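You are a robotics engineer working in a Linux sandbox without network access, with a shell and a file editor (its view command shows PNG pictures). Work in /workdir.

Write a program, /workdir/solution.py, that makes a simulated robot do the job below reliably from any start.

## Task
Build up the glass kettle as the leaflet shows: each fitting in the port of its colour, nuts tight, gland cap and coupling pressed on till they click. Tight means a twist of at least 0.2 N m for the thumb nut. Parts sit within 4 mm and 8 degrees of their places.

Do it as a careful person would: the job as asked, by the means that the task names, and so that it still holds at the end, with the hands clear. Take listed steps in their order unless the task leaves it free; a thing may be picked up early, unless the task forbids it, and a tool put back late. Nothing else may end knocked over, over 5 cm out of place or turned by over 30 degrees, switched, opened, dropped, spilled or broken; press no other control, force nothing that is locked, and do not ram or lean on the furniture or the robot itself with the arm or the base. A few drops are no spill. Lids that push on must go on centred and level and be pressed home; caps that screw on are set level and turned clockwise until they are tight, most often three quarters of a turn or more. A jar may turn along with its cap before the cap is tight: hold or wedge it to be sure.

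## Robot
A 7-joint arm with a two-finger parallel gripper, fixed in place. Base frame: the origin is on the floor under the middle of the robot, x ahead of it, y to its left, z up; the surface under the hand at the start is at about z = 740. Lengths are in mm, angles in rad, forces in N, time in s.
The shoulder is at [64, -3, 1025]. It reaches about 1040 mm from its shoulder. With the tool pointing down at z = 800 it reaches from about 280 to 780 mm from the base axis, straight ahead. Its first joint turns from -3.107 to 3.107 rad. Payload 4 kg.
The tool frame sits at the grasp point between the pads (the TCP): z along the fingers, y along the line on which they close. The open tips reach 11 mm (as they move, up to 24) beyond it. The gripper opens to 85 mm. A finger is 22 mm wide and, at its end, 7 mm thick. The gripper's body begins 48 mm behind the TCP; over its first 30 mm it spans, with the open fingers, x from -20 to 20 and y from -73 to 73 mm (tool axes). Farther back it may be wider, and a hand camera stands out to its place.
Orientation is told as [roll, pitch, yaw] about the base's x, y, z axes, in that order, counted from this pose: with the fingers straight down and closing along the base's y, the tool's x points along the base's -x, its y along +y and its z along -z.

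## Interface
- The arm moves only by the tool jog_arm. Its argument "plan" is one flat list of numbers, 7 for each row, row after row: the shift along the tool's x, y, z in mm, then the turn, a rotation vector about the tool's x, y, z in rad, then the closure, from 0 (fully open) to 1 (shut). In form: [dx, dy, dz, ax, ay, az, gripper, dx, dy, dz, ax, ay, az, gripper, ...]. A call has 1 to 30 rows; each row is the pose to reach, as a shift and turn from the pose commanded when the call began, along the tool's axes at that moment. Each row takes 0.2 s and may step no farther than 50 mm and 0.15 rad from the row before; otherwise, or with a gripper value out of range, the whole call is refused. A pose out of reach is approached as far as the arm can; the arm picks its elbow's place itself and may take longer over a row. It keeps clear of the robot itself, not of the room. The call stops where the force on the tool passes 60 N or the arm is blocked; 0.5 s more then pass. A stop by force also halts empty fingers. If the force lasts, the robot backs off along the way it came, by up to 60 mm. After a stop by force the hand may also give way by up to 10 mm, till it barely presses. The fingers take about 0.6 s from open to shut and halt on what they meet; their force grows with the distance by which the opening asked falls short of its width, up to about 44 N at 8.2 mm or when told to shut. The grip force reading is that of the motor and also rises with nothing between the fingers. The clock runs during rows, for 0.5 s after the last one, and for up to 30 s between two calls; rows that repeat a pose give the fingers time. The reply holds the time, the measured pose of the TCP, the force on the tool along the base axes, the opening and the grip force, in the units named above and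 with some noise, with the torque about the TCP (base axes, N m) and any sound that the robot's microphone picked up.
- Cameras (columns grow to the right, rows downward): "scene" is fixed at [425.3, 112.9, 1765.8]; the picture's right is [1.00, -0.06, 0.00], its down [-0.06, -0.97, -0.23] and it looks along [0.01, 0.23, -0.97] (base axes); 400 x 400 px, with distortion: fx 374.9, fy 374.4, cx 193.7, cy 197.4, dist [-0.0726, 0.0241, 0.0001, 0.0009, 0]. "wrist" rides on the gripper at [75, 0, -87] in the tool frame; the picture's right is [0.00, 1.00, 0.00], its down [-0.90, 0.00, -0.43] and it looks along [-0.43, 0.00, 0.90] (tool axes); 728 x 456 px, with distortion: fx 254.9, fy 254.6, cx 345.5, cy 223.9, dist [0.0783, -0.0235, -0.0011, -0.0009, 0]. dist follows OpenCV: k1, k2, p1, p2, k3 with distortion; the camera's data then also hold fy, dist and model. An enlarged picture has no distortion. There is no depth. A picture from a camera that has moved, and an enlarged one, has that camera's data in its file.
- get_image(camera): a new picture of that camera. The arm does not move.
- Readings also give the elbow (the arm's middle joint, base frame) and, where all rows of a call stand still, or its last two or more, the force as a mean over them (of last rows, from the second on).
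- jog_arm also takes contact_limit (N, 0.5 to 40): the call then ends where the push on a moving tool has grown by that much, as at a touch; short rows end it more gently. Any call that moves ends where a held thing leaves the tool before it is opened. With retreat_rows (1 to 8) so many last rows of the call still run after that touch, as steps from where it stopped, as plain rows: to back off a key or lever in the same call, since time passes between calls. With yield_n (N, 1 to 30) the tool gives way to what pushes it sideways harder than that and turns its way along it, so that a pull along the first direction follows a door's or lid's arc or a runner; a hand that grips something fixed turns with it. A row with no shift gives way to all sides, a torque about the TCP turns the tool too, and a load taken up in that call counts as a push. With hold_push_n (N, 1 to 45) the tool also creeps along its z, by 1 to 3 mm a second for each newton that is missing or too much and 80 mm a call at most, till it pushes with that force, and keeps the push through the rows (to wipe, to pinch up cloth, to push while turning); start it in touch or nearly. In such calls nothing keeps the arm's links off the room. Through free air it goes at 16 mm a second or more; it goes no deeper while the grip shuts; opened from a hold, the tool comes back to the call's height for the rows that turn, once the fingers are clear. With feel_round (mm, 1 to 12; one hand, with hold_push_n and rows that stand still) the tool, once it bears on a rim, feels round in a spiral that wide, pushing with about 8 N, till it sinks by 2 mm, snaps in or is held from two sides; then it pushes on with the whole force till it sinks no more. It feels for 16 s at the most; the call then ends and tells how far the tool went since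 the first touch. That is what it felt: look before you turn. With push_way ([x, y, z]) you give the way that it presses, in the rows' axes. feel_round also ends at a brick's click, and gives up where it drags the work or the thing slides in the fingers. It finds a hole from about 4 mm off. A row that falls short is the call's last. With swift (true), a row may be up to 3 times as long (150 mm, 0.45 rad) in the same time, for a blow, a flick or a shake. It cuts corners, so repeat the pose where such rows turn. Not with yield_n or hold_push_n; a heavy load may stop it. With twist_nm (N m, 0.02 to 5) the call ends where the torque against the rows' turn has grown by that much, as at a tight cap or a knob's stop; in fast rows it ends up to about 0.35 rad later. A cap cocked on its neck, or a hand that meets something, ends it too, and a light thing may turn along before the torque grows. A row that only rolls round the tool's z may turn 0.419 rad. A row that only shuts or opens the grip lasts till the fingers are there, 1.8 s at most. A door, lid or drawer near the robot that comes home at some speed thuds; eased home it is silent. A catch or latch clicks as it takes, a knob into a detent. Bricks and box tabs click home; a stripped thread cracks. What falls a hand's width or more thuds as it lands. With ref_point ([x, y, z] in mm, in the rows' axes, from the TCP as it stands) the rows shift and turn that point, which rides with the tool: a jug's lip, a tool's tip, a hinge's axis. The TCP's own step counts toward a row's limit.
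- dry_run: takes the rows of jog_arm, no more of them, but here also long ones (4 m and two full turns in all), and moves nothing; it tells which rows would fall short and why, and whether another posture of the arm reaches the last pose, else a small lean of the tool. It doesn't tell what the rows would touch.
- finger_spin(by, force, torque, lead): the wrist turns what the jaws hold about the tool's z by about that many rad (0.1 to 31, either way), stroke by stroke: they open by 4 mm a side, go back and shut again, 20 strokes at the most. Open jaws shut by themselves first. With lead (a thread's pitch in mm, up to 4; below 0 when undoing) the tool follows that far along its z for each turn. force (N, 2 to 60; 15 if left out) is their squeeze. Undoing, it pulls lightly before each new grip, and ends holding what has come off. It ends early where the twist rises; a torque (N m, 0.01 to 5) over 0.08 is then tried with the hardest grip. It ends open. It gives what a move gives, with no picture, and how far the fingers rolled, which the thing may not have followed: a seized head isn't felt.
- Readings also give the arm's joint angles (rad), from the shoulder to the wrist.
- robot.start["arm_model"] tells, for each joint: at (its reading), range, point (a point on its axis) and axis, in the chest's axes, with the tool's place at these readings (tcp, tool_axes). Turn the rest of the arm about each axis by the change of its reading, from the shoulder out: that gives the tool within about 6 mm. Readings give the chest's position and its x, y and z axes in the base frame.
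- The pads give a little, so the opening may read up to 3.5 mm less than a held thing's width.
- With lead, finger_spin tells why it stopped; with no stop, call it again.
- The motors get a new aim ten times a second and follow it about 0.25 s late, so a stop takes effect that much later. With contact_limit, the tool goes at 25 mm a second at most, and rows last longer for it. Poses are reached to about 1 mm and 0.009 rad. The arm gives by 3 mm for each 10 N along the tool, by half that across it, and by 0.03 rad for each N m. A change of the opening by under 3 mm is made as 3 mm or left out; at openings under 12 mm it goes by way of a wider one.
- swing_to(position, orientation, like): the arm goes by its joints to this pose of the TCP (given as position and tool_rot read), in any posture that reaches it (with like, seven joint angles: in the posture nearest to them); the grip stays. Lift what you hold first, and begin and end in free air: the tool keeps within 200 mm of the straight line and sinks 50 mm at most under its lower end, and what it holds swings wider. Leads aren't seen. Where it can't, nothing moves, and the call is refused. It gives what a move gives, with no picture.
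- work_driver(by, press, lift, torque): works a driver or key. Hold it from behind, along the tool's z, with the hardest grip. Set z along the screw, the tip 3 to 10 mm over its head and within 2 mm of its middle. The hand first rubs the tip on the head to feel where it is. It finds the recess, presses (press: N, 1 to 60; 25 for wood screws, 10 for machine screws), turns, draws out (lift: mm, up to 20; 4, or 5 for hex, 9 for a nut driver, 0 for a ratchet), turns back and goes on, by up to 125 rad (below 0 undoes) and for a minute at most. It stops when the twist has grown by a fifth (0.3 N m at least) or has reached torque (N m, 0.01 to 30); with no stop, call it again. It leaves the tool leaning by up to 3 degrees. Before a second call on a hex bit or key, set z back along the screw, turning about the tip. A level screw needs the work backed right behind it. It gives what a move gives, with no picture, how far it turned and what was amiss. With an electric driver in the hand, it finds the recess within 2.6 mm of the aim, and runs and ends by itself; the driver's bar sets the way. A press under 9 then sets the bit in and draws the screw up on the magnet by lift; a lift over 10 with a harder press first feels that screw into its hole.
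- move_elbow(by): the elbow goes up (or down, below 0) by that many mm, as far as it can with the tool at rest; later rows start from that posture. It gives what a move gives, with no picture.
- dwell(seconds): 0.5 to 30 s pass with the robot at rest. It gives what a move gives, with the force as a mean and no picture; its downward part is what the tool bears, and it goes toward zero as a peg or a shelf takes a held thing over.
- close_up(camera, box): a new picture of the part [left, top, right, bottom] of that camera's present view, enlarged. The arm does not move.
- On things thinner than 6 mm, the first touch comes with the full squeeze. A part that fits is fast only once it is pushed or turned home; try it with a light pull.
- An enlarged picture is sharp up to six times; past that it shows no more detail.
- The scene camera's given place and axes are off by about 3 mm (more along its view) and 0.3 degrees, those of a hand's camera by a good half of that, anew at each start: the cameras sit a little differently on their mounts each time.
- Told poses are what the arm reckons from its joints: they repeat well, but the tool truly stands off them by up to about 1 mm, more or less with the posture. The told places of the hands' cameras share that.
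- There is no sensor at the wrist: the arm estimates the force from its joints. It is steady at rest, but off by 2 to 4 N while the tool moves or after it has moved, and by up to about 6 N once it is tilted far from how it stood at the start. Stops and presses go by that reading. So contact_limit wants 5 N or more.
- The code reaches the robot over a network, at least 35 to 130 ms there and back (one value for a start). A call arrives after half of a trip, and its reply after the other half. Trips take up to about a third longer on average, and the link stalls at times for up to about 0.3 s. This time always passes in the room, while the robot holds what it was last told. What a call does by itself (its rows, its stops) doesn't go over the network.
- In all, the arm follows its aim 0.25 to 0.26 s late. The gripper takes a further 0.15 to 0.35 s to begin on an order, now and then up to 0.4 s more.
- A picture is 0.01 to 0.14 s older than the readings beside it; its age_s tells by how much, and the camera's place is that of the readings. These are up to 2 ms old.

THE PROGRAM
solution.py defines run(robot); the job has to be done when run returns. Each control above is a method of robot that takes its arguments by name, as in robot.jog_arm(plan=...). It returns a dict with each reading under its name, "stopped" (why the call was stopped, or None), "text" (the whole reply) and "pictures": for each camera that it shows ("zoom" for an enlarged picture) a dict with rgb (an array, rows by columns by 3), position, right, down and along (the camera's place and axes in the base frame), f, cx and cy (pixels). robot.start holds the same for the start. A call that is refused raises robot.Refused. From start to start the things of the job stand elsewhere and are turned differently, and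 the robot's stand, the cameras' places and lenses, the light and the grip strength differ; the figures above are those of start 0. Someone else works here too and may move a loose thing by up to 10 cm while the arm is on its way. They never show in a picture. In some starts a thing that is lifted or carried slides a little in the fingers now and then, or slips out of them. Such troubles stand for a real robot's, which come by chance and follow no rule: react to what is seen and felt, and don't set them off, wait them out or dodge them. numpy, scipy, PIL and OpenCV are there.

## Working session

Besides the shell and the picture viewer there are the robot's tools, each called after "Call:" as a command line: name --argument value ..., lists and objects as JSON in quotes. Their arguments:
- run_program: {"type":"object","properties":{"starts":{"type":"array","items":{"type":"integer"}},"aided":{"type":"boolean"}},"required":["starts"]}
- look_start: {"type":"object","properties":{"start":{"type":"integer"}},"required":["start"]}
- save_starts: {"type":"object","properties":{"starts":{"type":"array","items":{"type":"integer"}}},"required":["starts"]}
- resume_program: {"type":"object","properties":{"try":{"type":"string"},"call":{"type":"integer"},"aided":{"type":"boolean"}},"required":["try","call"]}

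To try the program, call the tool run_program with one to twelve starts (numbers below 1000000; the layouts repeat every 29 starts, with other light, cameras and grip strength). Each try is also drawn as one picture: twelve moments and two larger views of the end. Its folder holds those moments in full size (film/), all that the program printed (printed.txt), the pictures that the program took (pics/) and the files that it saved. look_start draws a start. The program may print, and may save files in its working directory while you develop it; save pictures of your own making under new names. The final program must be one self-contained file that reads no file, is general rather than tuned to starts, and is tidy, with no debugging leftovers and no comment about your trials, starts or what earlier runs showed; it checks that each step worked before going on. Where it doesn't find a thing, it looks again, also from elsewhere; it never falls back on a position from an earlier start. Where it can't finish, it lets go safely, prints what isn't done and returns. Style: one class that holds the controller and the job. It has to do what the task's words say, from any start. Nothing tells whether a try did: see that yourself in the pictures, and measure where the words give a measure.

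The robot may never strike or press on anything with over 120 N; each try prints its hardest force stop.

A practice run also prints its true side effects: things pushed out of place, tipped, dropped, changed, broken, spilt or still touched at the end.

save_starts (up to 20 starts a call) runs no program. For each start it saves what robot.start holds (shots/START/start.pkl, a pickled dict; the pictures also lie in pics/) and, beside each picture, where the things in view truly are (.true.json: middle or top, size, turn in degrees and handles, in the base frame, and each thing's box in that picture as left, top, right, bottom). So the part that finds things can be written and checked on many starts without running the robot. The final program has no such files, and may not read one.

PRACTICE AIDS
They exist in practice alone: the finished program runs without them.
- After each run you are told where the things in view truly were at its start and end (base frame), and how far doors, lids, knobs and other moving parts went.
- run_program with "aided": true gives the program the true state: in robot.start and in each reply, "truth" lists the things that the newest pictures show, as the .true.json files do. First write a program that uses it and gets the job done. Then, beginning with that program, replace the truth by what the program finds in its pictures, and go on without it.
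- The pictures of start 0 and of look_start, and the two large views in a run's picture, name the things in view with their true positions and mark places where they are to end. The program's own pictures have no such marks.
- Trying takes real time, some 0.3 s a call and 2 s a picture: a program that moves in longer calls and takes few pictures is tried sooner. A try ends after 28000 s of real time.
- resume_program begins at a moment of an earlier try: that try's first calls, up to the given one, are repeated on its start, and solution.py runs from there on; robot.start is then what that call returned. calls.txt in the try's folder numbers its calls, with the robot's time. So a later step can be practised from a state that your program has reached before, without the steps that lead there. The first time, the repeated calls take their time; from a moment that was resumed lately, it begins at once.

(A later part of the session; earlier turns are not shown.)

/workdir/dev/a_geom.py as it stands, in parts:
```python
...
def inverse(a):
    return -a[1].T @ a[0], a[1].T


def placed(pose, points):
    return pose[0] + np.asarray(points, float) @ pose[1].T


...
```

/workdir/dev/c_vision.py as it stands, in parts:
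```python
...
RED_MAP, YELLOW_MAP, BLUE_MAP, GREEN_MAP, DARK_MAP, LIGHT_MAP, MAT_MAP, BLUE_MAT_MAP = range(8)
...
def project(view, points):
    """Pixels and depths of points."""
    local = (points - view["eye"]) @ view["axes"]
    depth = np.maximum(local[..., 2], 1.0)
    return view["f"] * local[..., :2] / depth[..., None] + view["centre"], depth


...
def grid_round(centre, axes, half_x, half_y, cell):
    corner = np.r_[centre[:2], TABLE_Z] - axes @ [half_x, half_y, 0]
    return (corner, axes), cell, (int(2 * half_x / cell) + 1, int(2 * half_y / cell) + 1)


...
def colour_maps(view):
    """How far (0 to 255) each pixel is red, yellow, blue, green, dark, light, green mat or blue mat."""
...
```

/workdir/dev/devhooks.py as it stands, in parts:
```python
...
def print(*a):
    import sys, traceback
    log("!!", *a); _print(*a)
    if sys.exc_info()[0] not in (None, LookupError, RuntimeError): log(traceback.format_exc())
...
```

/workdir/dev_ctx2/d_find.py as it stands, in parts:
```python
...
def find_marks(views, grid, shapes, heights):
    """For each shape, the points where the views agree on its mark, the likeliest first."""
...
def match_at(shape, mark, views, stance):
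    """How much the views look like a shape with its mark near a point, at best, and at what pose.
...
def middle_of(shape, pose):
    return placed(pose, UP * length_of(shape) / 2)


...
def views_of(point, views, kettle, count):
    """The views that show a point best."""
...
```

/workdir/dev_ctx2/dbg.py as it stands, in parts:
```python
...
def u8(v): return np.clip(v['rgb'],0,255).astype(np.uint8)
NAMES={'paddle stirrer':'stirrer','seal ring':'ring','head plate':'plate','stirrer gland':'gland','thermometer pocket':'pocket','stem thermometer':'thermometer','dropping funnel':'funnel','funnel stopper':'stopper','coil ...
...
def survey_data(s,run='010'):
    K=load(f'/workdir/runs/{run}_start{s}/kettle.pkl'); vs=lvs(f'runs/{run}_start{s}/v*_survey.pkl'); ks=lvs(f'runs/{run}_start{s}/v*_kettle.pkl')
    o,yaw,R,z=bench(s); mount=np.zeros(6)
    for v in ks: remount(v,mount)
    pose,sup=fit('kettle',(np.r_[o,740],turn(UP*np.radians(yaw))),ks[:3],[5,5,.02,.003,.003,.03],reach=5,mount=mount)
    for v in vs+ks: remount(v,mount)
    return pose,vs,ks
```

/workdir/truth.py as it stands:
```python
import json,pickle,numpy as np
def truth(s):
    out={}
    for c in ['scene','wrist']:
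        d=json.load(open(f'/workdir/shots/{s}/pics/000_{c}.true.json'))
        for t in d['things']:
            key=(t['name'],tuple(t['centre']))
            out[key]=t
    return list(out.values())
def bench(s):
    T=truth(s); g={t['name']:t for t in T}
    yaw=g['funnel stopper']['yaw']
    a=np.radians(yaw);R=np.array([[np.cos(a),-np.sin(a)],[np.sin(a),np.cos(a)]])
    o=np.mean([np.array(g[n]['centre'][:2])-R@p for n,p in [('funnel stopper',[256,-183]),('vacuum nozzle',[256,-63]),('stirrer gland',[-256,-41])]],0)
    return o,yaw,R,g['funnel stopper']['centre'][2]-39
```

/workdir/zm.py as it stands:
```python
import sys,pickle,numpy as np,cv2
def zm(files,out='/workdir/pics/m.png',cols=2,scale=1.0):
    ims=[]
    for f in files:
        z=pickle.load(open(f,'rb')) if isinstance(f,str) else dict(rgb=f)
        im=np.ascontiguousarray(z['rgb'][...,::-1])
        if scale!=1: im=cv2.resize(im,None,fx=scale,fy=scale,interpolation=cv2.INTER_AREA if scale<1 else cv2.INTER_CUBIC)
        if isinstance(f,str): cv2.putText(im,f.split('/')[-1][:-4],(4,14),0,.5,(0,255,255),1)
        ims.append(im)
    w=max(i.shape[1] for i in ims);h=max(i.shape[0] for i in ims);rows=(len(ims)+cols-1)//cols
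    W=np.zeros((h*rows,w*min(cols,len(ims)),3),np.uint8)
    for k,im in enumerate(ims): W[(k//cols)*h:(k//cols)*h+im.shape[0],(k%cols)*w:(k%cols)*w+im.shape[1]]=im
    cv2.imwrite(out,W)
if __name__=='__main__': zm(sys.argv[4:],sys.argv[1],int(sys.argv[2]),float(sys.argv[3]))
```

```bash
cd /workdir && grep -E "^  #[0-9]+ t" runs/021_start0/log.txt | awk '{print $1,$2,$3}' | awk 'NR%12==0' | tr '\n' ';'; echo; grep -E "^  #(28[0-9]|29[0-1]) t" runs/021_start0/log.txt | cut -c1-60;  W=230 ./L 021 | sed -n '/state 104/,/state 170/p'
```

```text
#17 t26 r23;#37 t56 r49;#61 t78 r72;#81 t124 r132;#96 t147 r168;#112 t180 r200;#127 t208 r236;#142 t253 r299;#158 t278 r331;#173 t303 r366;#189 t321 r392;#205 t341 r413;#220 t359 r443;#236 t383 r464;#251 t407 r500;#265 t431 r531;#277 t459 r579;#289 t485 r631;#301 t514 r698;#313 t540 r734;#325 t566 r811;#337 t594 r859;#349 t621 r922;#361 t642 r964;#373 t664 r994;#385 t693 r1065;#397 t720 r1103;#409 t742 r1142;#421 t768 r1186;#433 t796 r1238;#445 t820 r1300;
  #280 t465 r599 jog_a 11 {'twist_nm': 0.3} p [495.3, 459.6,
  #281 t466 r601 jog_a 1  p [495.2, 460.0, 895.5] [0.0, 0.0,
  #282 t470 r604 jog_a 10  p [495.3, 459.9, 895.6] [0.0, -0.
  #283 t470 r605 jog_a 1  p [495.2, 460.0, 896.1] [-0.006, 0
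  #284 t472 r607 jog_a 1  p [495.1, 459.9, 895.6] [-0.007, 0
  #285 t477 r623 jog_a 11 {'twist_nm': 0.3} p [494.8, 459.8,
  #286 t478 r625 jog_a 1  p [494.2, 460.1, 894.8] [0.007, -0
  #287 t483 r628 jog_a 11  p [494.9, 459.6, 895.6] [-0.002, 
  #288 t483 r629 jog_a 1  p [494.9, 459.4, 893.9] [-0.004, 0
  #289 t485 r631 jog_a 1  p [495.2, 459.8, 894.0] [-0.002, 0
  #290 t489 r641 jog_a 11 {'twist_nm': 0.3} p [495.0, 460.0,
  #291 t490 r643 jog_a 1  p [494.6, 460.5, 893.8] [-0.003, -
== state 104 ring
PLAN stirrer cost 4.03 on [ -8.52  18.65 104.71] lean 75 pickz -0.79 open 32 rel 24 short 0 cpu 6.8
  #105 t166 j 1  p [443.6,409.2,946.7] [0.0,0.002,-2.328] f [-1.4,-0.2,-0.7] tz -0.12 w 32.0 0.1 q3 -0.0  
  #106 t174 swing 0  p [593.3,484.2,946.5] [0.555,0.365,-0.208] f [0.5,-0.2,-0.9] tz 0.06 w 32.0 0.1 q3 -0.0  
  #107 t175 j 3  p [592.5,484.4,876.8] [0.557,0.365,-0.199] f [0.5,-0.5,0.5] tz 0.01 w 32.0 0.1 q3 -0.1  
  #109 t177 j 6  p [565.1,548.1,837.3] [0.562,0.361,-0.199] f [-0.2,-0.7,-0.4] tz -0.03 w 32.0 0.0 q3 -0.1  
MEASURE 110 stirrer d [-1.46 -1.06  2.15] tilt 0.3 rel [-113.41  145.56   30.58] tiltabs 97.8 support 0.62 like 0.52
  #111 t178 j 1  p [562.5,546.4,813.8] [0.564,0.361,-0.208] f [0.2,-0.7,0.6] tz -0.09 w 32.0 0.1 q3 -0.1  
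  #112 t180 j 7 {'contact_limit': 7.0} p [562.4,546.2,782.0] [0.551,0.36,-0.211] f [-0.7,-0.1,0.4] tz -0.09 w 32.0 0.2 q3 -0.1  
  #113 t182 j 4 {'contact_limit': 7.0} p [561.9,546.0,773.6] [0.562,0.361,-0.208] f [-0.5,-0.5,-1.0] tz -0.03 w 32.0 0.1 q3 -0.1  
  #114 t183 j 1  p [562.0,546.0,773.9] [0.562,0.361,-0.208] f [-0.7,-0.8,-1.0] tz -0.01 w 10.0 44.0 q3 -0.1  
  #115 t184 j 5  p [562.3,546.5,814.6] [0.56,0.36,-0.208] f [-0.2,-0.5,-1.4] tz -0.24 w 10.0 43.7 q3 -0.1  
  #116 t187 j 8  p [529.6,524.1,1129.8] [0.56,0.36,-0.208] f [-0.3,-1.2,-0.8] tz 0.07 w 10.0 43.8 q3 -0.1  
  #117 t196 swing 0  p [390.8,459.1,1130.2] [0.014,-1.307,0.51] f [-1.5,0.4,-1.3] tz -0.34 w 10.0 43.4 q3 -0.0  
  #118 t198 j 4  p [391.9,458.9,1028.0] [-0.005,-1.311,0.538] f [-0.5,0.1,-1.0] tz -0.04 w 10.0 44.1 q3 -0.1  
HELD 120 stirrer [-1.18  0.09 -0.74] [-0.   -0.12  0.01] support 0.55 cpu 0.0
  #121 t200 j 5  p [425.9,399.1,986.7] [-0.005,-1.309,0.526] f [-0.4,0.6,0.7] tz -0.24 w 10.0 43.9 q3 -0.0  
MEASURE 122 kettle d [ 0.71 -0.27  0.14] tilt 0.0 rel [0.69 0.31 0.14] tiltabs 0.0 support 0.58 like -0.01
  #123 t201 j 1  p [426.8,397.7,971.1] [-0.007,-1.307,0.536] f [-0.3,1.0,0.1] tz -0.21 w 10.0 43.7 q3 -0.0  
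  #124 t202 j 4 {'contact_limit': 7.0} p [427.5,399.0,962.2] [-0.007,-1.307,0.536] f [-1.0,0.7,-0.6] tz -0.28 w 10.0 44.1 q3 -0.0  
  #125 t203 j 4 {'contact_limit': 7.0} p [427.5,398.3,953.5] [-0.005,-1.307,0.525] f [-1.0,0.1,-1.5] tz -0.13 w 10.0 43.4 q3 -0.0  
  #126 t205 j 5 {'contact_limit': 7.0} p [427.0,399.0,943.1] [0.025,-1.313,0.505] f [-1.0,-0.4,-0.7] tz -0.13 w 10.0 43.3 q3 -0.0  
  #127 t208 j 14 {'contact_limit': 7.0} p [427.3,397.9,884.1] [-0.002,-1.309,0.531] f [-0.8,0.4,0.9] tz -0.24 w 10.0 43.8 q3 -0.0 stopped in row 14: TOUCH 
  #128 t210 j 4 {'contact_limit': 7.0} p [427.0,398.3,882.8] [-0.01,-1.304,0.536] f [-0.8,0.0,0.4] tz -0.22 w 10.0 43.8 q3 -0.0 stopped in row 4: TOUCH 
  #129 t228 j 1 {'hold_push_n': 16.0,'feel_round': 4.0,'push_way': [0.9646204694231669,0.0026363807215395163,0.2636292841596308]} p [427.0,399.4,867.0] [-0.003,-1.314,0.525] f [-0.5,-0.1,7.4] tz -0.08 w 10.0 44.2 q3 -0.0  {'the to
INSERT stirrer True [ 1.15  0.86 -1.92]
  #130 t230 j 1  p [427.1,399.4,867.1] [-0.003,-1.314,0.525] f [0.0,0.0,0.1] tz -0.08 w 24.1 0.1 q3 -0.0  
  #131 t231 j 4  p [397.4,382.4,871.2] [-0.01,-1.302,0.532] f [-0.5,0.5,-0.3] tz -0.26 w 24.1 0.1 q3 -0.1  
  #132 t232 j 4  p [397.1,381.2,1011.2] [-0.014,-1.3,0.536] f [-1.2,0.0,0.2] tz -0.19 w 24.1 0.1 q3 -0.1  
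  #133 t240 swing 0  p [494.9,360.7,1070.3] [-0.001,0.002,-2.323] f [-0.5,-1.1,0.4] tz 0.05 w 24.1 0.2 q3 -0.0  
  #134 t241 j 2  p [494.8,360.9,1072.2] [-0.001,0.002,-2.323] f [-0.1,0.9,-0.1] tz 0.0 w 24.1 0.1 q3 -0.0  
  #136 t243 j 5  p [444.2,409.6,1030.4] [0.004,-0.004,-2.325] f [-0.5,0.3,-0.6] tz 0.13 w 24.1 0.0 q3 -0.0  
MEASURE 137 shaft d [12.59  8.59 -1.06] tilt 0.0 rel [  2.87  14.97 189.92] tiltabs 0.0 support 0.63 like 0.26
CHECK stirrer -1.06
== state 137 stirrer
PLAN plate cost 0.94 on [ 0.    0.   52.48] lean 0 pickz -1.00 open 49 rel 49 short 0 cpu 0.9
  #138 t245 j 1  p [444.2,409.6,1030.5] [0.004,-0.004,-2.325] f [-0.4,0.3,-0.6] tz 0.12 w 48.8 0.0 q3 -0.0  
  #139 t251 swing 0  p [266.1,450.7,931.7] [0.002,0.0,-0.373] f [-0.7,1.5,0.1] tz 0.01 w 48.8 0.1 q3 -0.1  
  #140 t252 j 2  p [265.5,451.2,896.9] [0.002,0.0,-0.365] f [-1.0,-0.5,-0.7] tz -0.17 w 48.8 0.0 q3 -0.0  
  #142 t253 j 5  p [240.9,385.6,857.4] [0.002,0.0,-0.365] f [-0.8,-0.1,0.1] tz -0.04 w 48.8 0.2 q3 -0.0  
MEASURE 143 plate d [-0.35  0.09  0.33] tilt 0.1 rel [-128.01 -160.06   -0.18] tiltabs 0.1 support 0.75 like 0.54
  #144 t255 j 1  p [240.0,385.2,831.8] [0.0,0.0,-0.373] f [1.1,0.1,0.2] tz 0.0 w 48.8 0.1 q3 -0.0  
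  #145 t257 j 7 {'contact_limit': 7.0} p [240.4,386.2,799.5] [0.0,0.0,-0.373] f [-1.3,0.2,1.2] tz -0.02 w 48.8 0.1 q3 -0.0  
  #146 t258 j 3 {'contact_limit': 7.0} p [240.8,385.9,792.4] [0.002,0.0,-0.366] f [-0.9,-0.4,0.7] tz 0.09 w 48.8 0.1 q3 -0.0  
  #147 t260 j 1  p [240.7,385.8,792.4] [0.002,0.0,-0.366] f [-0.7,-0.2,1.4] tz 0.15 w 26.8 37.7 q3 -0.0  
  #148 t261 j 5  p [240.9,386.3,833.4] [0.0,0.002,-0.366] f [-0.1,0.3,-4.2] tz 0.03 w 26.8 37.2 q3 -0.0  
  #149 t263 j 4  p [240.7,385.2,973.1] [0.0,0.002,-0.366] f [-0.2,0.1,-3.5] tz 0.03 w 26.8 37.7 q3 -0.1  
  #150 t271 swing 0  p [426.0,341.8,1066.5] [-0.002,-0.002,2.887] f [-0.7,1.0,-3.7] tz 0.09 w 26.8 38.3 q3 0.0  
  #151 t272 j 2  p [426.2,340.7,1066.4] [-0.002,-0.002,2.878] f [-1.6,0.7,-3.7] tz 0.1 w 26.8 37.5 q3 0.0  
HELD 153 plate [-0.59  0.02 -0.2 ] [-0.01 -0.1   0.04] support 0.65 cpu 0.1
  #154 t274 j 5  p [444.2,409.0,1025.9] [0.005,0.007,2.887] f [-1.2,-0.4,-2.8] tz 0.21 w 26.8 37.5 q3 0.0  
MEASURE 155 kettle d [-0.24  0.38  0.46] tilt 0.0 rel [-0.44  0.09  0.46] tiltabs 0.0 support 0.60 like 0.24
  #156 t275 j 1  p [457.9,418.2,1012.4] [-0.003,0.002,2.887] f [-0.3,0.2,-3.4] tz 0.03 w 26.8 37.5 q3 0.0  
  #157 t277 j 5 {'contact_limit': 7.0} p [458.3,418.1,1001.2] [-0.001,0.0,2.88] f [-1.3,0.4,-3.5] tz 0.1 w 26.8 37.3 q3 0.0  
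  #158 t278 j 4 {'contact_limit': 7.0} p [457.9,418.2,992.4] [0.0,0.0,2.882] f [-0.8,0.4,-2.9] tz 0.13 w 26.8 37.8 q3 0.0  
  #159 t280 j 8 {'contact_limit': 7.0} p [443.1,409.3,983.5] [-0.002,0.0,2.89] f [-0.3,0.6,-3.6] tz 0.09 w 26.8 37.6 q3 0.0  
  #160 t284 j 15 {'contact_limit': 7.0} p [444.6,409.4,910.8] [0.0,-0.002,2.882] f [-1.4,1.2,-3.0] tz 0.01 w 26.8 37.8 q3 -0.0  
  #161 t286 j 5 {'contact_limit': 7.0} p [443.7,408.8,904.5] [0.0,0.0,2.88] f [-0.8,0.0,-0.1] tz 0.16 w 26.8 37.6 q3 -0.0 stopped in row 5: TOUCH 
  #162 t287 j 2 {'contact_limit': 7.0} p [444.1,408.9,904.5] [0.0,0.005,2.887] f [-1.1,-0.3,-1.7] tz 0.1 w 26.8 37.5 q3 -0.0 stopped in row 2: TOUCH 
INSERT plate True [ 0.09 -0.06  0.  ]
  #163 t288 j 1  p [444.4,409.1,904.5] [-0.002,0.005,2.887] f [-0.8,0.3,0.2] tz 0.07 w 48.4 0.0 q3 -0.0  
  #164 t290 j 4  p [444.4,409.2,939.9] [-0.002,0.005,2.887] f [-0.9,-0.2,0.0] tz 0.04 w 48.4 0.1 q3 -0.0  
  #165 t291 j 2  p [443.5,409.3,1010.1] [-0.002,0.007,2.887] f [-1.5,0.0,-1.1] tz -0.04 w 48.4 0.1 q3 0.0  
  #166 t294 swing 0  p [392.9,456.4,1034.8] [0.0,-0.002,-2.323] f [-0.3,0.5,-0.3] tz -0.1 w 48.4 0.0 q3 -0.0  
  #167 t295 j 2  p [393.0,457.4,1035.9] [0.0,-0.002,-2.323] f [-0.4,0.1,-0.5] tz -0.12 w 48.4 0.1 q3 -0.0  
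  #169 t297 j 5  p [443.8,408.3,994.8] [-0.002,0.005,-2.332] f [-0.7,1.6,-0.9] tz 0.07 w 48.4 0.2 q3 -0.0  
MEASURE 170 plate d [0.42 0.4  0.23] tilt 0.2 rel [  0.01   0.58 112.23] tiltabs 0.3 support 0.58 like 0.25
MEASURE 170 shaft d [ 0.05  7.34 -0.38] tilt 0.0 rel [ -2.27  20.24 189.9 ] tiltabs 5.3 support 0.28 like 0.19
CHECK plate 0.23
== state 170 plate
```

View /workdir/runs/021_start0/film.png

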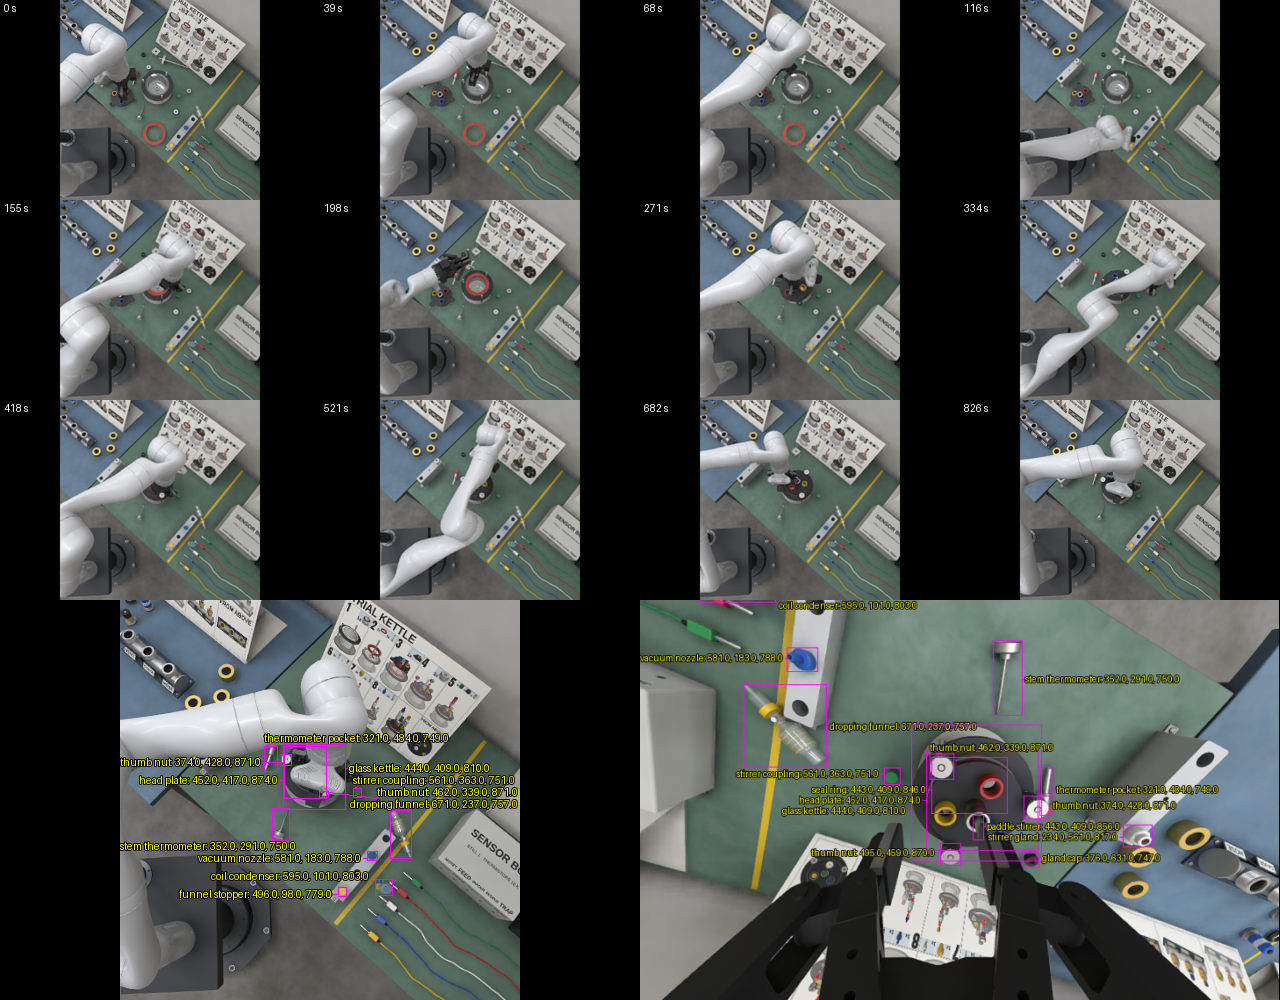

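```bash
cd /workdir && cat dev/t4.py; grep -E "^(==|start|cap)|cap" /tmp/t4.txt | cut -c1-250 | head -60; python3 - <<'E'
from truth import *
for s in range(29):
    T=truth(s); print(s,[ (t['name'][-4:],round(t['centre'][2]-740)) for t in T if t['name'] in('gland cap','thumb nut','stirrer coupling','seal ring','head plate')])
E
```

```text
exec(open('/workdir/dev/dbg.py').read())
def err(n,pose,T):
    c=middle_of(n,pose)+(pose[1]@[0,11,0] if n=='plate' else 0)
    return min((np.linalg.norm(c-t['centre']),abs(np.degrees(np.arccos(pose[1][2,2]))-t['tilt'])) for t in T if NAMES.get(t['name'])==n)
for s in map(int,sys.argv[1:]):
    kp,vs,ks=survey_data(s); t=time.time(); T=truth(s)
    grid=grid_round(placed(kp,[0,-10,0]),kp[1],420,300,2.5)
    marks=find_marks(vs,grid,list(MARKS),np.arange(6,140,6.))
    known=[('kettle',kp)]; out=[]
    for n in MARKS:
        f=sightings(n,marks[n],vs,kp,known); c=3 if n=='nut' else 1
        es=[err(n,x[2],T) for x in f]
        good=[k for k,e in enumerate(es) if e[0]<7 and e[1]<8]; bad=[k for k,e in enumerate(es) if e[0]>25]
        out.append('%s%s %s|%s'%('' if good[:c]==list(range(c)) else '!!',n[:5],','.join('%.2f+%.2f(%.0f,%.0f)'%(*f[k][:2],*es[k]) for k in (good[:c] or [int(np.argmin([e[0] for e in es]))])),'%.2f+%.2f'%f[bad[0]][:2] if bad else ''))
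        known+=[(n,f[k][2]) for k in good[:c]]
    print(s,'%.0fs'%(time.time()-t),'; '.join(out).replace('0.','.'),flush=True)
0 25s plate .62+.74(1,0)|.62+.21; ring .62+.88(1,1)|.62+.08; coupl .91+.85(0,0)|.66+.42; stopp .93+.83(1,0)|.65+.37; nozzl .75+.77(2,0)|.62+.38; nut .94+.88(0,0),.92+.86(1,0),.90+.88(1,0)|.58+.52; funne .61+.65(1,0)|.26+.21; pocke .86+.68(2,3)|.31+.2
2 23s plate .62+.71(2,0)|.62+.21; ring .62+.87(1,1)|.62+.12; coupl 1.00+.84(1,0)|.77+.31; stopp .93+.80(1,0)|.77+.41; nozzl .76+.72(1,0)|.60+.34; nut .88+.85(1,0),.83+.71(1,0),.62+.51(1,0)|.61+.50; funne .60+.52(1,1)|.34+.11; pocke .85+.67(2,0)|.39+.
3 24s plate .62+.75(1,0)|.62+.20; ring .62+.85(1,1)|.62+.10; coupl 1.01+.69(0,1)|.82+.35; stopp .93+.82(0,0)|.77+.39; nozzl .73+.69(1,0)|.59+.28; nut .96+.82(1,0),.87+.81(1,0),.91+.72(1,0)|.62+.48; funne .72+.58(1,1)|.42+.15; pocke .85+.66(2,1)|.34+.
4 24s plate .62+.79(1,0)|.62+.21; ring .62+.87(1,0)|.62+.08; coupl 1.03+.83(1,0)|.86+.36; stopp .95+.86(1,0)|.73+.48; nozzl .77+.79(1,0)|.57+.33; nut .95+.90(1,0),.98+.84(1,0),.95+.87(2,0)|.65+.49; funne .70+.72(2,1)|.45+.52; pocke .84+.69(3,1)|.41+.
8 24s plate .62+.68(3,0)|.62+.21; ring .62+.86(2,0)|.62+.09; coupl 1.02+.84(2,0)|.73+.52; stopp .94+.86(1,0)|.79+.42; nozzl .76+.77(3,0)|.57+.27; nut .96+.89(2,0),.95+.77(2,0),.89+.76(3,0)|.59+.55; funne .55+.66(1,0)|.25+.19; pocke .54+.75(3,1)|.26+.
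9 24s plate .62+.74(2,0)|.62+.10; ring .62+.83(1,0)|.62+.09; coupl .92+.82(2,0)|.84+.34; stopp .97+.89(1,0)|.79+.42; nozzl .77+.84(2,0)|.56+.34; nut .99+.91(1,0),.95+.88(2,0),.92+.89(2,0)|.64+.60; funne .68+.71(2,0)|.27+.16; pocke .84+.78(2,1)|.37+.2
13 24s plate .62+.49(2,0)|.62+.17; ring .62+.69(2,1)|.62+.10; coupl 1.01+.74(1,0)|.72+.50; stopp .92+.59(2,0)|.79+.31; nozzl .73+.64(3,0)|.52+.23; nut .84+.68(2,0),.79+.60(2,0),.75+.48(1,0)|.59+.34; funne .64+.49(1,0)|.37+.06; pocke .73+.47(4,2)|.38+
17 23s plate .62+.81(0,0)|.62+.10; ring .62+.79(0,0)|.62+.08; coupl .86+.87(1,0)|.79+.32; stopp .97+.89(1,0)|.74+.36; nozzl .80+.87(2,0)|.54+.32; nut 1.00+.90(1,0),.99+.86(1,0),.95+.89(0,0)|.63+.64; funne .63+.78(1,1)|.47+.58; pocke .85+.78(1,0)|.37+
19 20s plate .62+.79(1,0)|.62+.20; ring .62+.92(1,1)|.62+.07; coupl 1.03+.88(1,0)|.73+.50; stopp .96+.90(1,0)|.77+.43; nozzl .77+.84(2,0)|.58+.40; nut 1.00+.92(1,0),.96+.90(1,0),.96+.89(1,0)|.66+.59; funne .61+.73(1,0)|.38+.17; pocke .82+.75(1,1)|.38
21 21s plate .62+.81(1,0)|.62+.15; ring .62+.91(2,0)|.62+.10; coupl 1.05+.84(1,0)|.79+.37; stopp .97+.88(1,0)|.69+.43; nozzl .75+.82(1,0)|.59+.34; nut 1.00+.91(1,0),.96+.92(2,0),.88+.89(1,0)|.68+.62; funne .68+.73(1,0)|.33+.14; pocke .67+.70(4,4)|.36
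22 21s plate .62+.79(1,0)|.62+.18; ring .62+.84(1,0)|.62+.09; coupl 1.04+.91(2,0)|.84+.40; stopp .97+.90(2,0)|.80+.40; nozzl .78+.84(2,0)|.56+.37; nut .95+.91(2,0),.98+.86(1,0),.89+.85(3,0)|.62+.59; funne .70+.76(2,0)|.33+.16; pocke .60+.84(1,1)|.23+
27 21s plate .62+.75(1,0)|.62+.19; ring .62+.89(0,1)|.62+.12; coupl 1.05+.89(1,0)|.77+.32; stopp .95+.87(1,0)|.59+.38; nozzl .76+.78(1,0)|.55+.29; nut .99+.90(2,0),1.01+.85(1,0),.90+.88(2,0)|.66+.54; funne .45+.55(1,2)|.28+.30; pocke .85+.76(1,1)|.38
0 [('ring', 6), ('late', 22), (' cap', 7), ('ling', 11), (' nut', 8), (' nut', 8), (' nut', 8)]
1 [('ring', 6), ('late', 22), (' cap', 7), ('ling', 11), (' nut', 8), (' nut', 8), (' nut', 8)]
2 [('ring', 6), ('late', 22), (' cap', 7), ('ling', 11), (' nut', 8), (' nut', 8), (' nut', 8)]
3 [('ring', 6), ('late', 22), (' cap', 7), ('ling', 11), (' nut', 8), (' nut', 8), (' nut', 8)]
4 [('ring', 6), ('late', 22), (' cap', 7), ('ling', 11), (' nut', 8), (' nut', 8), (' nut', 8)]
5 [('ring', 6), ('late', 22), (' cap', 7), ('ling', 11), (' nut', 8), (' nut', 8), (' nut', 8)]
6 [('ring', 6), ('late', 22), (' cap', 7), ('ling', 11), (' nut', 8), (' nut', 8), (' nut', 8)]
7 [('ring', 6), ('late', 22), (' cap', 7), ('ling', 11), (' nut', 8), (' nut', 8), (' nut', 8)]
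8 [('ring', 6), ('late', 22), (' cap', 7), ('ling', 11), (' nut', 8), (' nut', 8), (' nut', 8)]
9 [('ring', 6), ('late', 22), (' cap', 7), ('ling', 11), (' nut', 8), (' nut', 8), (' nut', 8)]
10 [('ring', 6), ('late', 22), (' cap', 7), ('ling', 11), (' nut', 8), (' nut', 8), (' nut', 8)]
11 [('ring', 6), ('late', 22), (' cap', 7), ('ling', 11), (' nut', 8), (' nut', 8), (' nut', 8)]
12 [('ring', 6), ('late', 22), (' cap', 7), ('ling', 11), (' nut', 8), (' nut', 8), (' nut', 8)]
13 [('ring', 6), ('late', 22), (' cap', 7), ('ling', 11), (' nut', 8), (' nut', 8), (' nut', 8)]
14 [('ring', 6), ('late', 22), (' cap', 7), ('ling', 11), (' nut', 8), (' nut', 8), (' nut', 8)]
15 [('ring', 6), ('late', 22), (' cap', 7), ('ling', 11), (' nut', 8), (' nut', 8), (' nut', 8)]
16 [('ring', 6), ('late', 22), (' cap', 7), ('ling', 11), (' nut', 8), (' nut', 8), (' nut', 8)]
17 [('ring', 6), ('late', 22), (' cap', 7), ('ling', 11), (' nut', 8), (' nut', 8), (' nut', 8)]
18 [('ring', 6), ('late', 22), (' cap', 7), ('ling', 11), (' nut', 8), (' nut', 8), (' nut', 8)]
19 [('ring', 7), ('late', 22), (' cap', 7), ('ling', 11), (' nut', 8), (' nut', 8), (' nut', 8)]
20 [('ring', 6), ('late', 22), (' cap', 7), ('ling', 11), (' nut', 8), (' nut', 8), (' nut', 8)]
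21 [('ring', 6), ('late', 22), (' cap', 7), ('ling', 11), (' nut', 8), (' nut', 8), (' nut', 8)]
22 [('ring', 6), ('late', 22), (' cap', 7), ('ling', 11), (' nut', 8), (' nut', 8), (' nut', 8)]
23 [('ring', 6), ('late', 22), (' cap', 7), ('ling', 11), (' nut', 8), (' nut', 8), (' nut', 8)]
24 [('ring', 6), ('late', 22), (' cap', 7), ('ling', 11), (' nut', 8), (' nut', 8), (' nut', 8)]
25 [('ring', 6), ('late', 22), (' cap', 7), ('ling', 11), (' nut', 8), (' nut', 8), (' nut', 8)]
26 [('ring', 6), ('late', 22), (' cap', 7), ('ling', 11), (' nut', 8), (' nut', 8), (' nut', 8)]
27 [('ring', 6), ('late', 22), (' cap', 7), ('ling', 11), (' nut', 8), (' nut', 8), (' nut', 8)]
28 [('ring', 6), ('late', 22), (' cap', 7), ('ling', 11), (' nut', 8), (' nut', 8), (' nut', 8)]
```

```bash
cd /workdir && sed -E 's/plate.*; (nut [^;]*);.*; (conde.*)/\1; \2/; s/plate.*; (!!nut [^;]*);.*; (conde.*)/\1; \2/' /tmp/t4.txt
```

```text
0 25s nut .94+.88(0,0),.92+.86(1,0),.90+.88(1,0)|.58+.52; conde .55+.62(4,0)|.31+.25; stirr .72+.59(3,2)|.57+.39; therm .83+.65(1,2)|.81+.39; cap .88+.60(1,0)|.74+.51; gland .42+.61(0,0)|.38+.47
2 23s nut .88+.85(1,0),.83+.71(1,0),.62+.51(1,0)|.61+.50; conde .51+.48(3,0)|.34+.25; !!stirr .43+.25(80,90)|.55+.23; therm .81+.53(1,1)|.81+.38; cap .86+.55(2,0)|.61+.40; gland .47+.59(1,0)|.47+.27
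3 24s nut .96+.82(1,0),.87+.81(1,0),.91+.72(1,0)|.62+.48; conde .59+.60(3,0)|.32+.22; stirr .66+.45(4,1)|.60+.28; therm .73+.58(2,2)|.89+.30; cap .94+.48(1,0)|.73+.41; gland .47+.54(1,0)|.57+.22
4 24s nut .95+.90(1,0),.98+.84(1,0),.95+.87(2,0)|.65+.49; conde .53+.58(2,2)|.37+.25; stirr .57+.45(3,1)|.57+.41; therm .78+.68(1,3)|.86+.35; !!cap .78+.43(5,85)|.67+.47; gland .51+.68(1,0)|.56+.34
8 24s nut .96+.89(2,0),.95+.77(2,0),.89+.76(3,0)|.59+.55; conde .65+.49(4,0)|.28+.29; stirr .70+.50(2,3)|.58+.29; !!therm .47+.30(408,101)|.65+.35; !!cap .91+.51(2,103)|.58+.44; gland .46+.60(2,0)|.48+.37
9 24s nut .99+.91(1,0),.95+.88(2,0),.92+.89(2,0)|.64+.60; conde .61+.65(5,0)|.36+.27; stirr .57+.54(5,2)|.65+.10; therm .71+.66(1,2)|.88+.24; cap .93+.72(2,0)|.73+.55; gland .51+.68(2,0)|.60+.25
13 24s nut .84+.68(2,0),.79+.60(2,0),.75+.48(1,0)|.59+.34; conde .60+.62(5,0)|.26+.24; stirr .75+.47(3,1)|.60+.44; therm .85+.44(3,0)|.87+.26; !!cap .78+.48(5,0)|.80+.50; gland .41+.45(1,0)|.58+.25
17 23s nut 1.00+.90(1,0),.99+.86(1,0),.95+.89(0,0)|.63+.64; conde .71+.70(4,1)|.31+.30; stirr .74+.55(5,3)|.40+.49; therm .69+.69(1,3)|.76+.44; cap .87+.66(1,0)|.64+.37; gland .52+.69(1,0)|.65+.30
19 20s nut 1.00+.92(1,0),.96+.90(1,0),.96+.89(1,0)|.66+.59; conde .48+.52(4,0)|.45+.30; stirr .71+.49(5,3)|.55+.42; therm .68+.65(1,3)|.76+.41; cap .79+.63(1,0)|.69+.37; gland .53+.70(1,0)|.54+.48
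21 21s nut 1.00+.91(1,0),.96+.92(2,0),.88+.89(1,0)|.68+.62; conde .55+.60(3,0)|.32+.26; stirr .69+.53(2,1)|.46+.56; therm .86+.79(2,1)|.79+.44; cap .76+.66(2,0)|.83+.49; gland .53+.69(2,0)|.58+.36
22 21s nut .95+.91(2,0),.98+.86(1,0),.89+.85(3,0)|.62+.59; conde .58+.61(3,0)|.30+.28; stirr .79+.60(2,3)|.65+.13; therm .83+.62(3,3)|.64+.28; cap .75+.64(1,0)|.68+.39; gland .48+.69(1,0)|.53+.39
27 21s nut .99+.90(2,0),1.01+.85(1,0),.90+.88(2,0)|.66+.54; conde .46+.61(4,0)|.39+.26; stirr .76+.53(4,2)|.55+.29; therm .76+.62(2,1)|.89+.31; cap .74+.58(1,0)|.65+.51; gland .50+.66(1,0)|.46+.30
```

```bash
cd /workdir && cat > dev/t7.py <<'E'
exec(open('/workdir/dev/dbg.py').read())
s=int(sys.argv[1]); n=sys.argv[2]
kp,vs,ks=survey_data(s); T=[t for t in truth(s) if NAMES.get(t['name'])==n]
print(T[0], 'rel', placed(inverse(kp),T[0]['centre']))
grid=grid_round(placed(kp,[0,-10,0]),kp[1],420,300,2.5)
marks=find_marks(vs,grid,[n],np.arange(6,140,6.))[n]
c=np.array(T[0]['centre'])
for k,m in enumerate(marks):
    if np.linalg.norm(m-c)<110:
        ch=views_of(m,vs,kp,4); print(k,m,len(ch),[ (round(sc,2),middle_of(n,p).round(),p[1][:,2].round(2)) for sc,p in (match_at(n,m,ch,st) for st in (0,))] if len(ch)>1 else '')
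ch=views_of(c,vs,kp,4); ims=[]
for v in ch:
    px,d=project(v,c); h=110*v['f']/d; k=200/h
    M=np.array([[k,0,200-k*px[0]],[0,k,200-k*px[1]]]); ims.append(cv2.warpAffine(u8(v),M,(400,400),flags=cv2.INTER_CUBIC))
for v in ch:
    px,d=project(v,c); h=110*v['f']/d; k=200/h
    M=np.array([[k,0,200-k*px[0]],[0,k,200-k*px[1]]]); mp=colour_maps(v); ims.append(cv2.warpAffine(np.ascontiguousarray(mp[...,[LIGHT_MAP,MAT_MAP,DARK_MAP]]),M,(400,400)))
zm(ims,cols=max(len(ch),1),scale=.8)
E
python3 dev/t7.py 2 stirrer; cp pics/m.png pics/m1.png; python3 dev/t7.py 8 thermometer
```

```text
{'name': 'paddle stirrer', 'centre': [670.0, 13.0, 762.0], 'size': [51.0, 51.0, 180.0], 'yaw': -153.0, 'tilt': 90, 'foot_top_z': [726.0, 798.0], 'box': [282, 252, 370, 299]} rel [-89.191 166.58   22.317]
7 [678.84   91.26  751.643] 4 [(np.float64(0.43), array([668.,  50., 814.]), array([-0.11, -0.61,  0.79]))]
13 [678.29   -8.738 757.649] 3 [(np.float64(0.55), array([654.,  44., 766.]), array([-0.44,  0.9 , -0.03]))]
26 [690.627 -43.807 775.628] 3 [(np.float64(0.64), array([667.,  17., 766.]), array([-0.43,  0.9 , -0.1 ]))]
27 [716.056   8.556 847.578] 2 [(np.float64(0.49), array([715., -19., 813.]), array([-0.04, -0.61, -0.79]))]
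32 [668.978  93.82  817.661] 2 [(np.float64(0.4), array([655., 105., 848.]), array([-0.32,  0.28,  0.9 ]))]
34 [728.64   43.482 787.552] 2 [(np.float64(0.44), array([721.,  18., 822.]), array([-0.3 , -0.48,  0.83]))]
38 [723.957  96.01  799.558] 1 
40 [738.477  28.424 745.535] 2 [(np.float64(0.43), array([724.,  63., 819.]), array([-0.23,  0.43,  0.87]))]
56 [663.607  13.851 859.676] 3 [(np.float64(0.37), array([661.,  52., 807.]), array([-0.05,  0.67, -0.74]))]
57 [661.192  38.863 829.679] 3 [(np.float64(0.33), array([658.,  73., 800.]), array([-0.14,  0.77, -0.62]))]
69 [733.179 -36.545 781.548] 2 [(np.float64(0.45), array([723., -56., 826.]), array([-0.21, -0.35,  0.91]))]
82 [738.182 -24.076 745.538] 2 [(np.float64(0.43), array([722.,   8., 816.]), array([-0.25,  0.48,  0.84]))]
118 [663.498  26.346 763.675] 4 [(np.float64(0.38), array([646.,  59., 765.]), array([-0.42,  0.91,  0.  ]))]
{'name': 'stem thermometer', 'centre': [301.0, -90.0, 750.0], 'size': [34.0, 34.0, 90.0], 'yaw': -105.0, 'tilt': 79, 'foot_top_z': [719.0, 782.0], 'box': [471, 236, 518, 272]} rel [-275.288 -223.193    8.818]
11 [265.836 -69.723 765.257] 4 [(np.float64(0.59), array([298., -88., 753.]), array([-0.84,  0.52,  0.17]))]
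32 [ 354.731 -154.262  812.873] 3 [(np.float64(0.69), array([ 342., -172.,  783.]), array([0.32, 0.29, 0.9 ]))]
36 [ 319.194 -133.012  746.983] 4 [(np.float64(0.43), array([ 311., -122.,  789.]), array([ 0.24, -0.25, -0.94]))]
65 [207.561 -75.445 795.297] 4 [(np.float64(0.49), array([218., -54., 769.]), array([-0.13, -0.72,  0.68]))]
66 [ 308.738 -150.933  800.932] 4 [(np.float64(0.47), array([ 333., -128.,  773.]), array([-0.53, -0.61,  0.59]))]
67 [230.38  -52.216 759.354] 4 [(np.float64(0.29), array([270., -74., 757.]), array([-0.87,  0.49, -0.03]))]
80 [ 317.428 -127.822  777.003] 4 [(np.float64(0.38), array([ 298., -157.,  755.]), array([0.54, 0.8 , 0.25]))]
82 [ 320.975 -124.371  807.011] 4 [(np.float64(0.4), array([ 308., -106.,  774.]), array([ 0.32, -0.56,  0.76]))]
107 [198.739 -84.227 765.276] 4 [(np.float64(0.21), array([ 216., -131.,  761.]), array([-0.21,  0.97, -0.1 ]))]
149 [218.232 -96.434 747.213] 4 [(np.float64(0.29), array([ 241., -127.,  767.]), array([-0.61,  0.75, -0.26]))]
151 [ 340.692 -178.983  782.802] 3 [(np.float64(0.47), array([ 365., -156.,  764.]), array([-0.52, -0.65,  0.55]))]
162 [ 200.65  -114.207  747.17 ] 4 [(np.float64(0.29), array([ 189., -148.,  768.]), array([ 0.28,  0.91, -0.29]))]
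260 [ 245.054 -137.239  831.045] 4 [(np.float64(0.38), array([ 217., -115.,  791.]), array([ 0.16, -0.44,  0.89]))]
289 [ 359.728 -109.812  747.021] 4 [(np.float64(0.2), array([ 382., -134.,  761.]), array([-0.72,  0.69, -0.05]))]
436 [292.426 -85.448 753.175] 4 [(np.float64(0.21), array([307., -46., 758.]), array([-0.49, -0.87, -0.01]))]
441 [276.529 -69.956 849.245] 3 [(np.float64(0.08), array([284., -55., 798.]), array([-0.04, -0.39,  0.92]))]
449 [ 389.941 -139.701  746.887] 4 [(np.float64(0.21), array([ 363., -116.,  762.]), array([ 0.71, -0.7 , -0.09]))]
```

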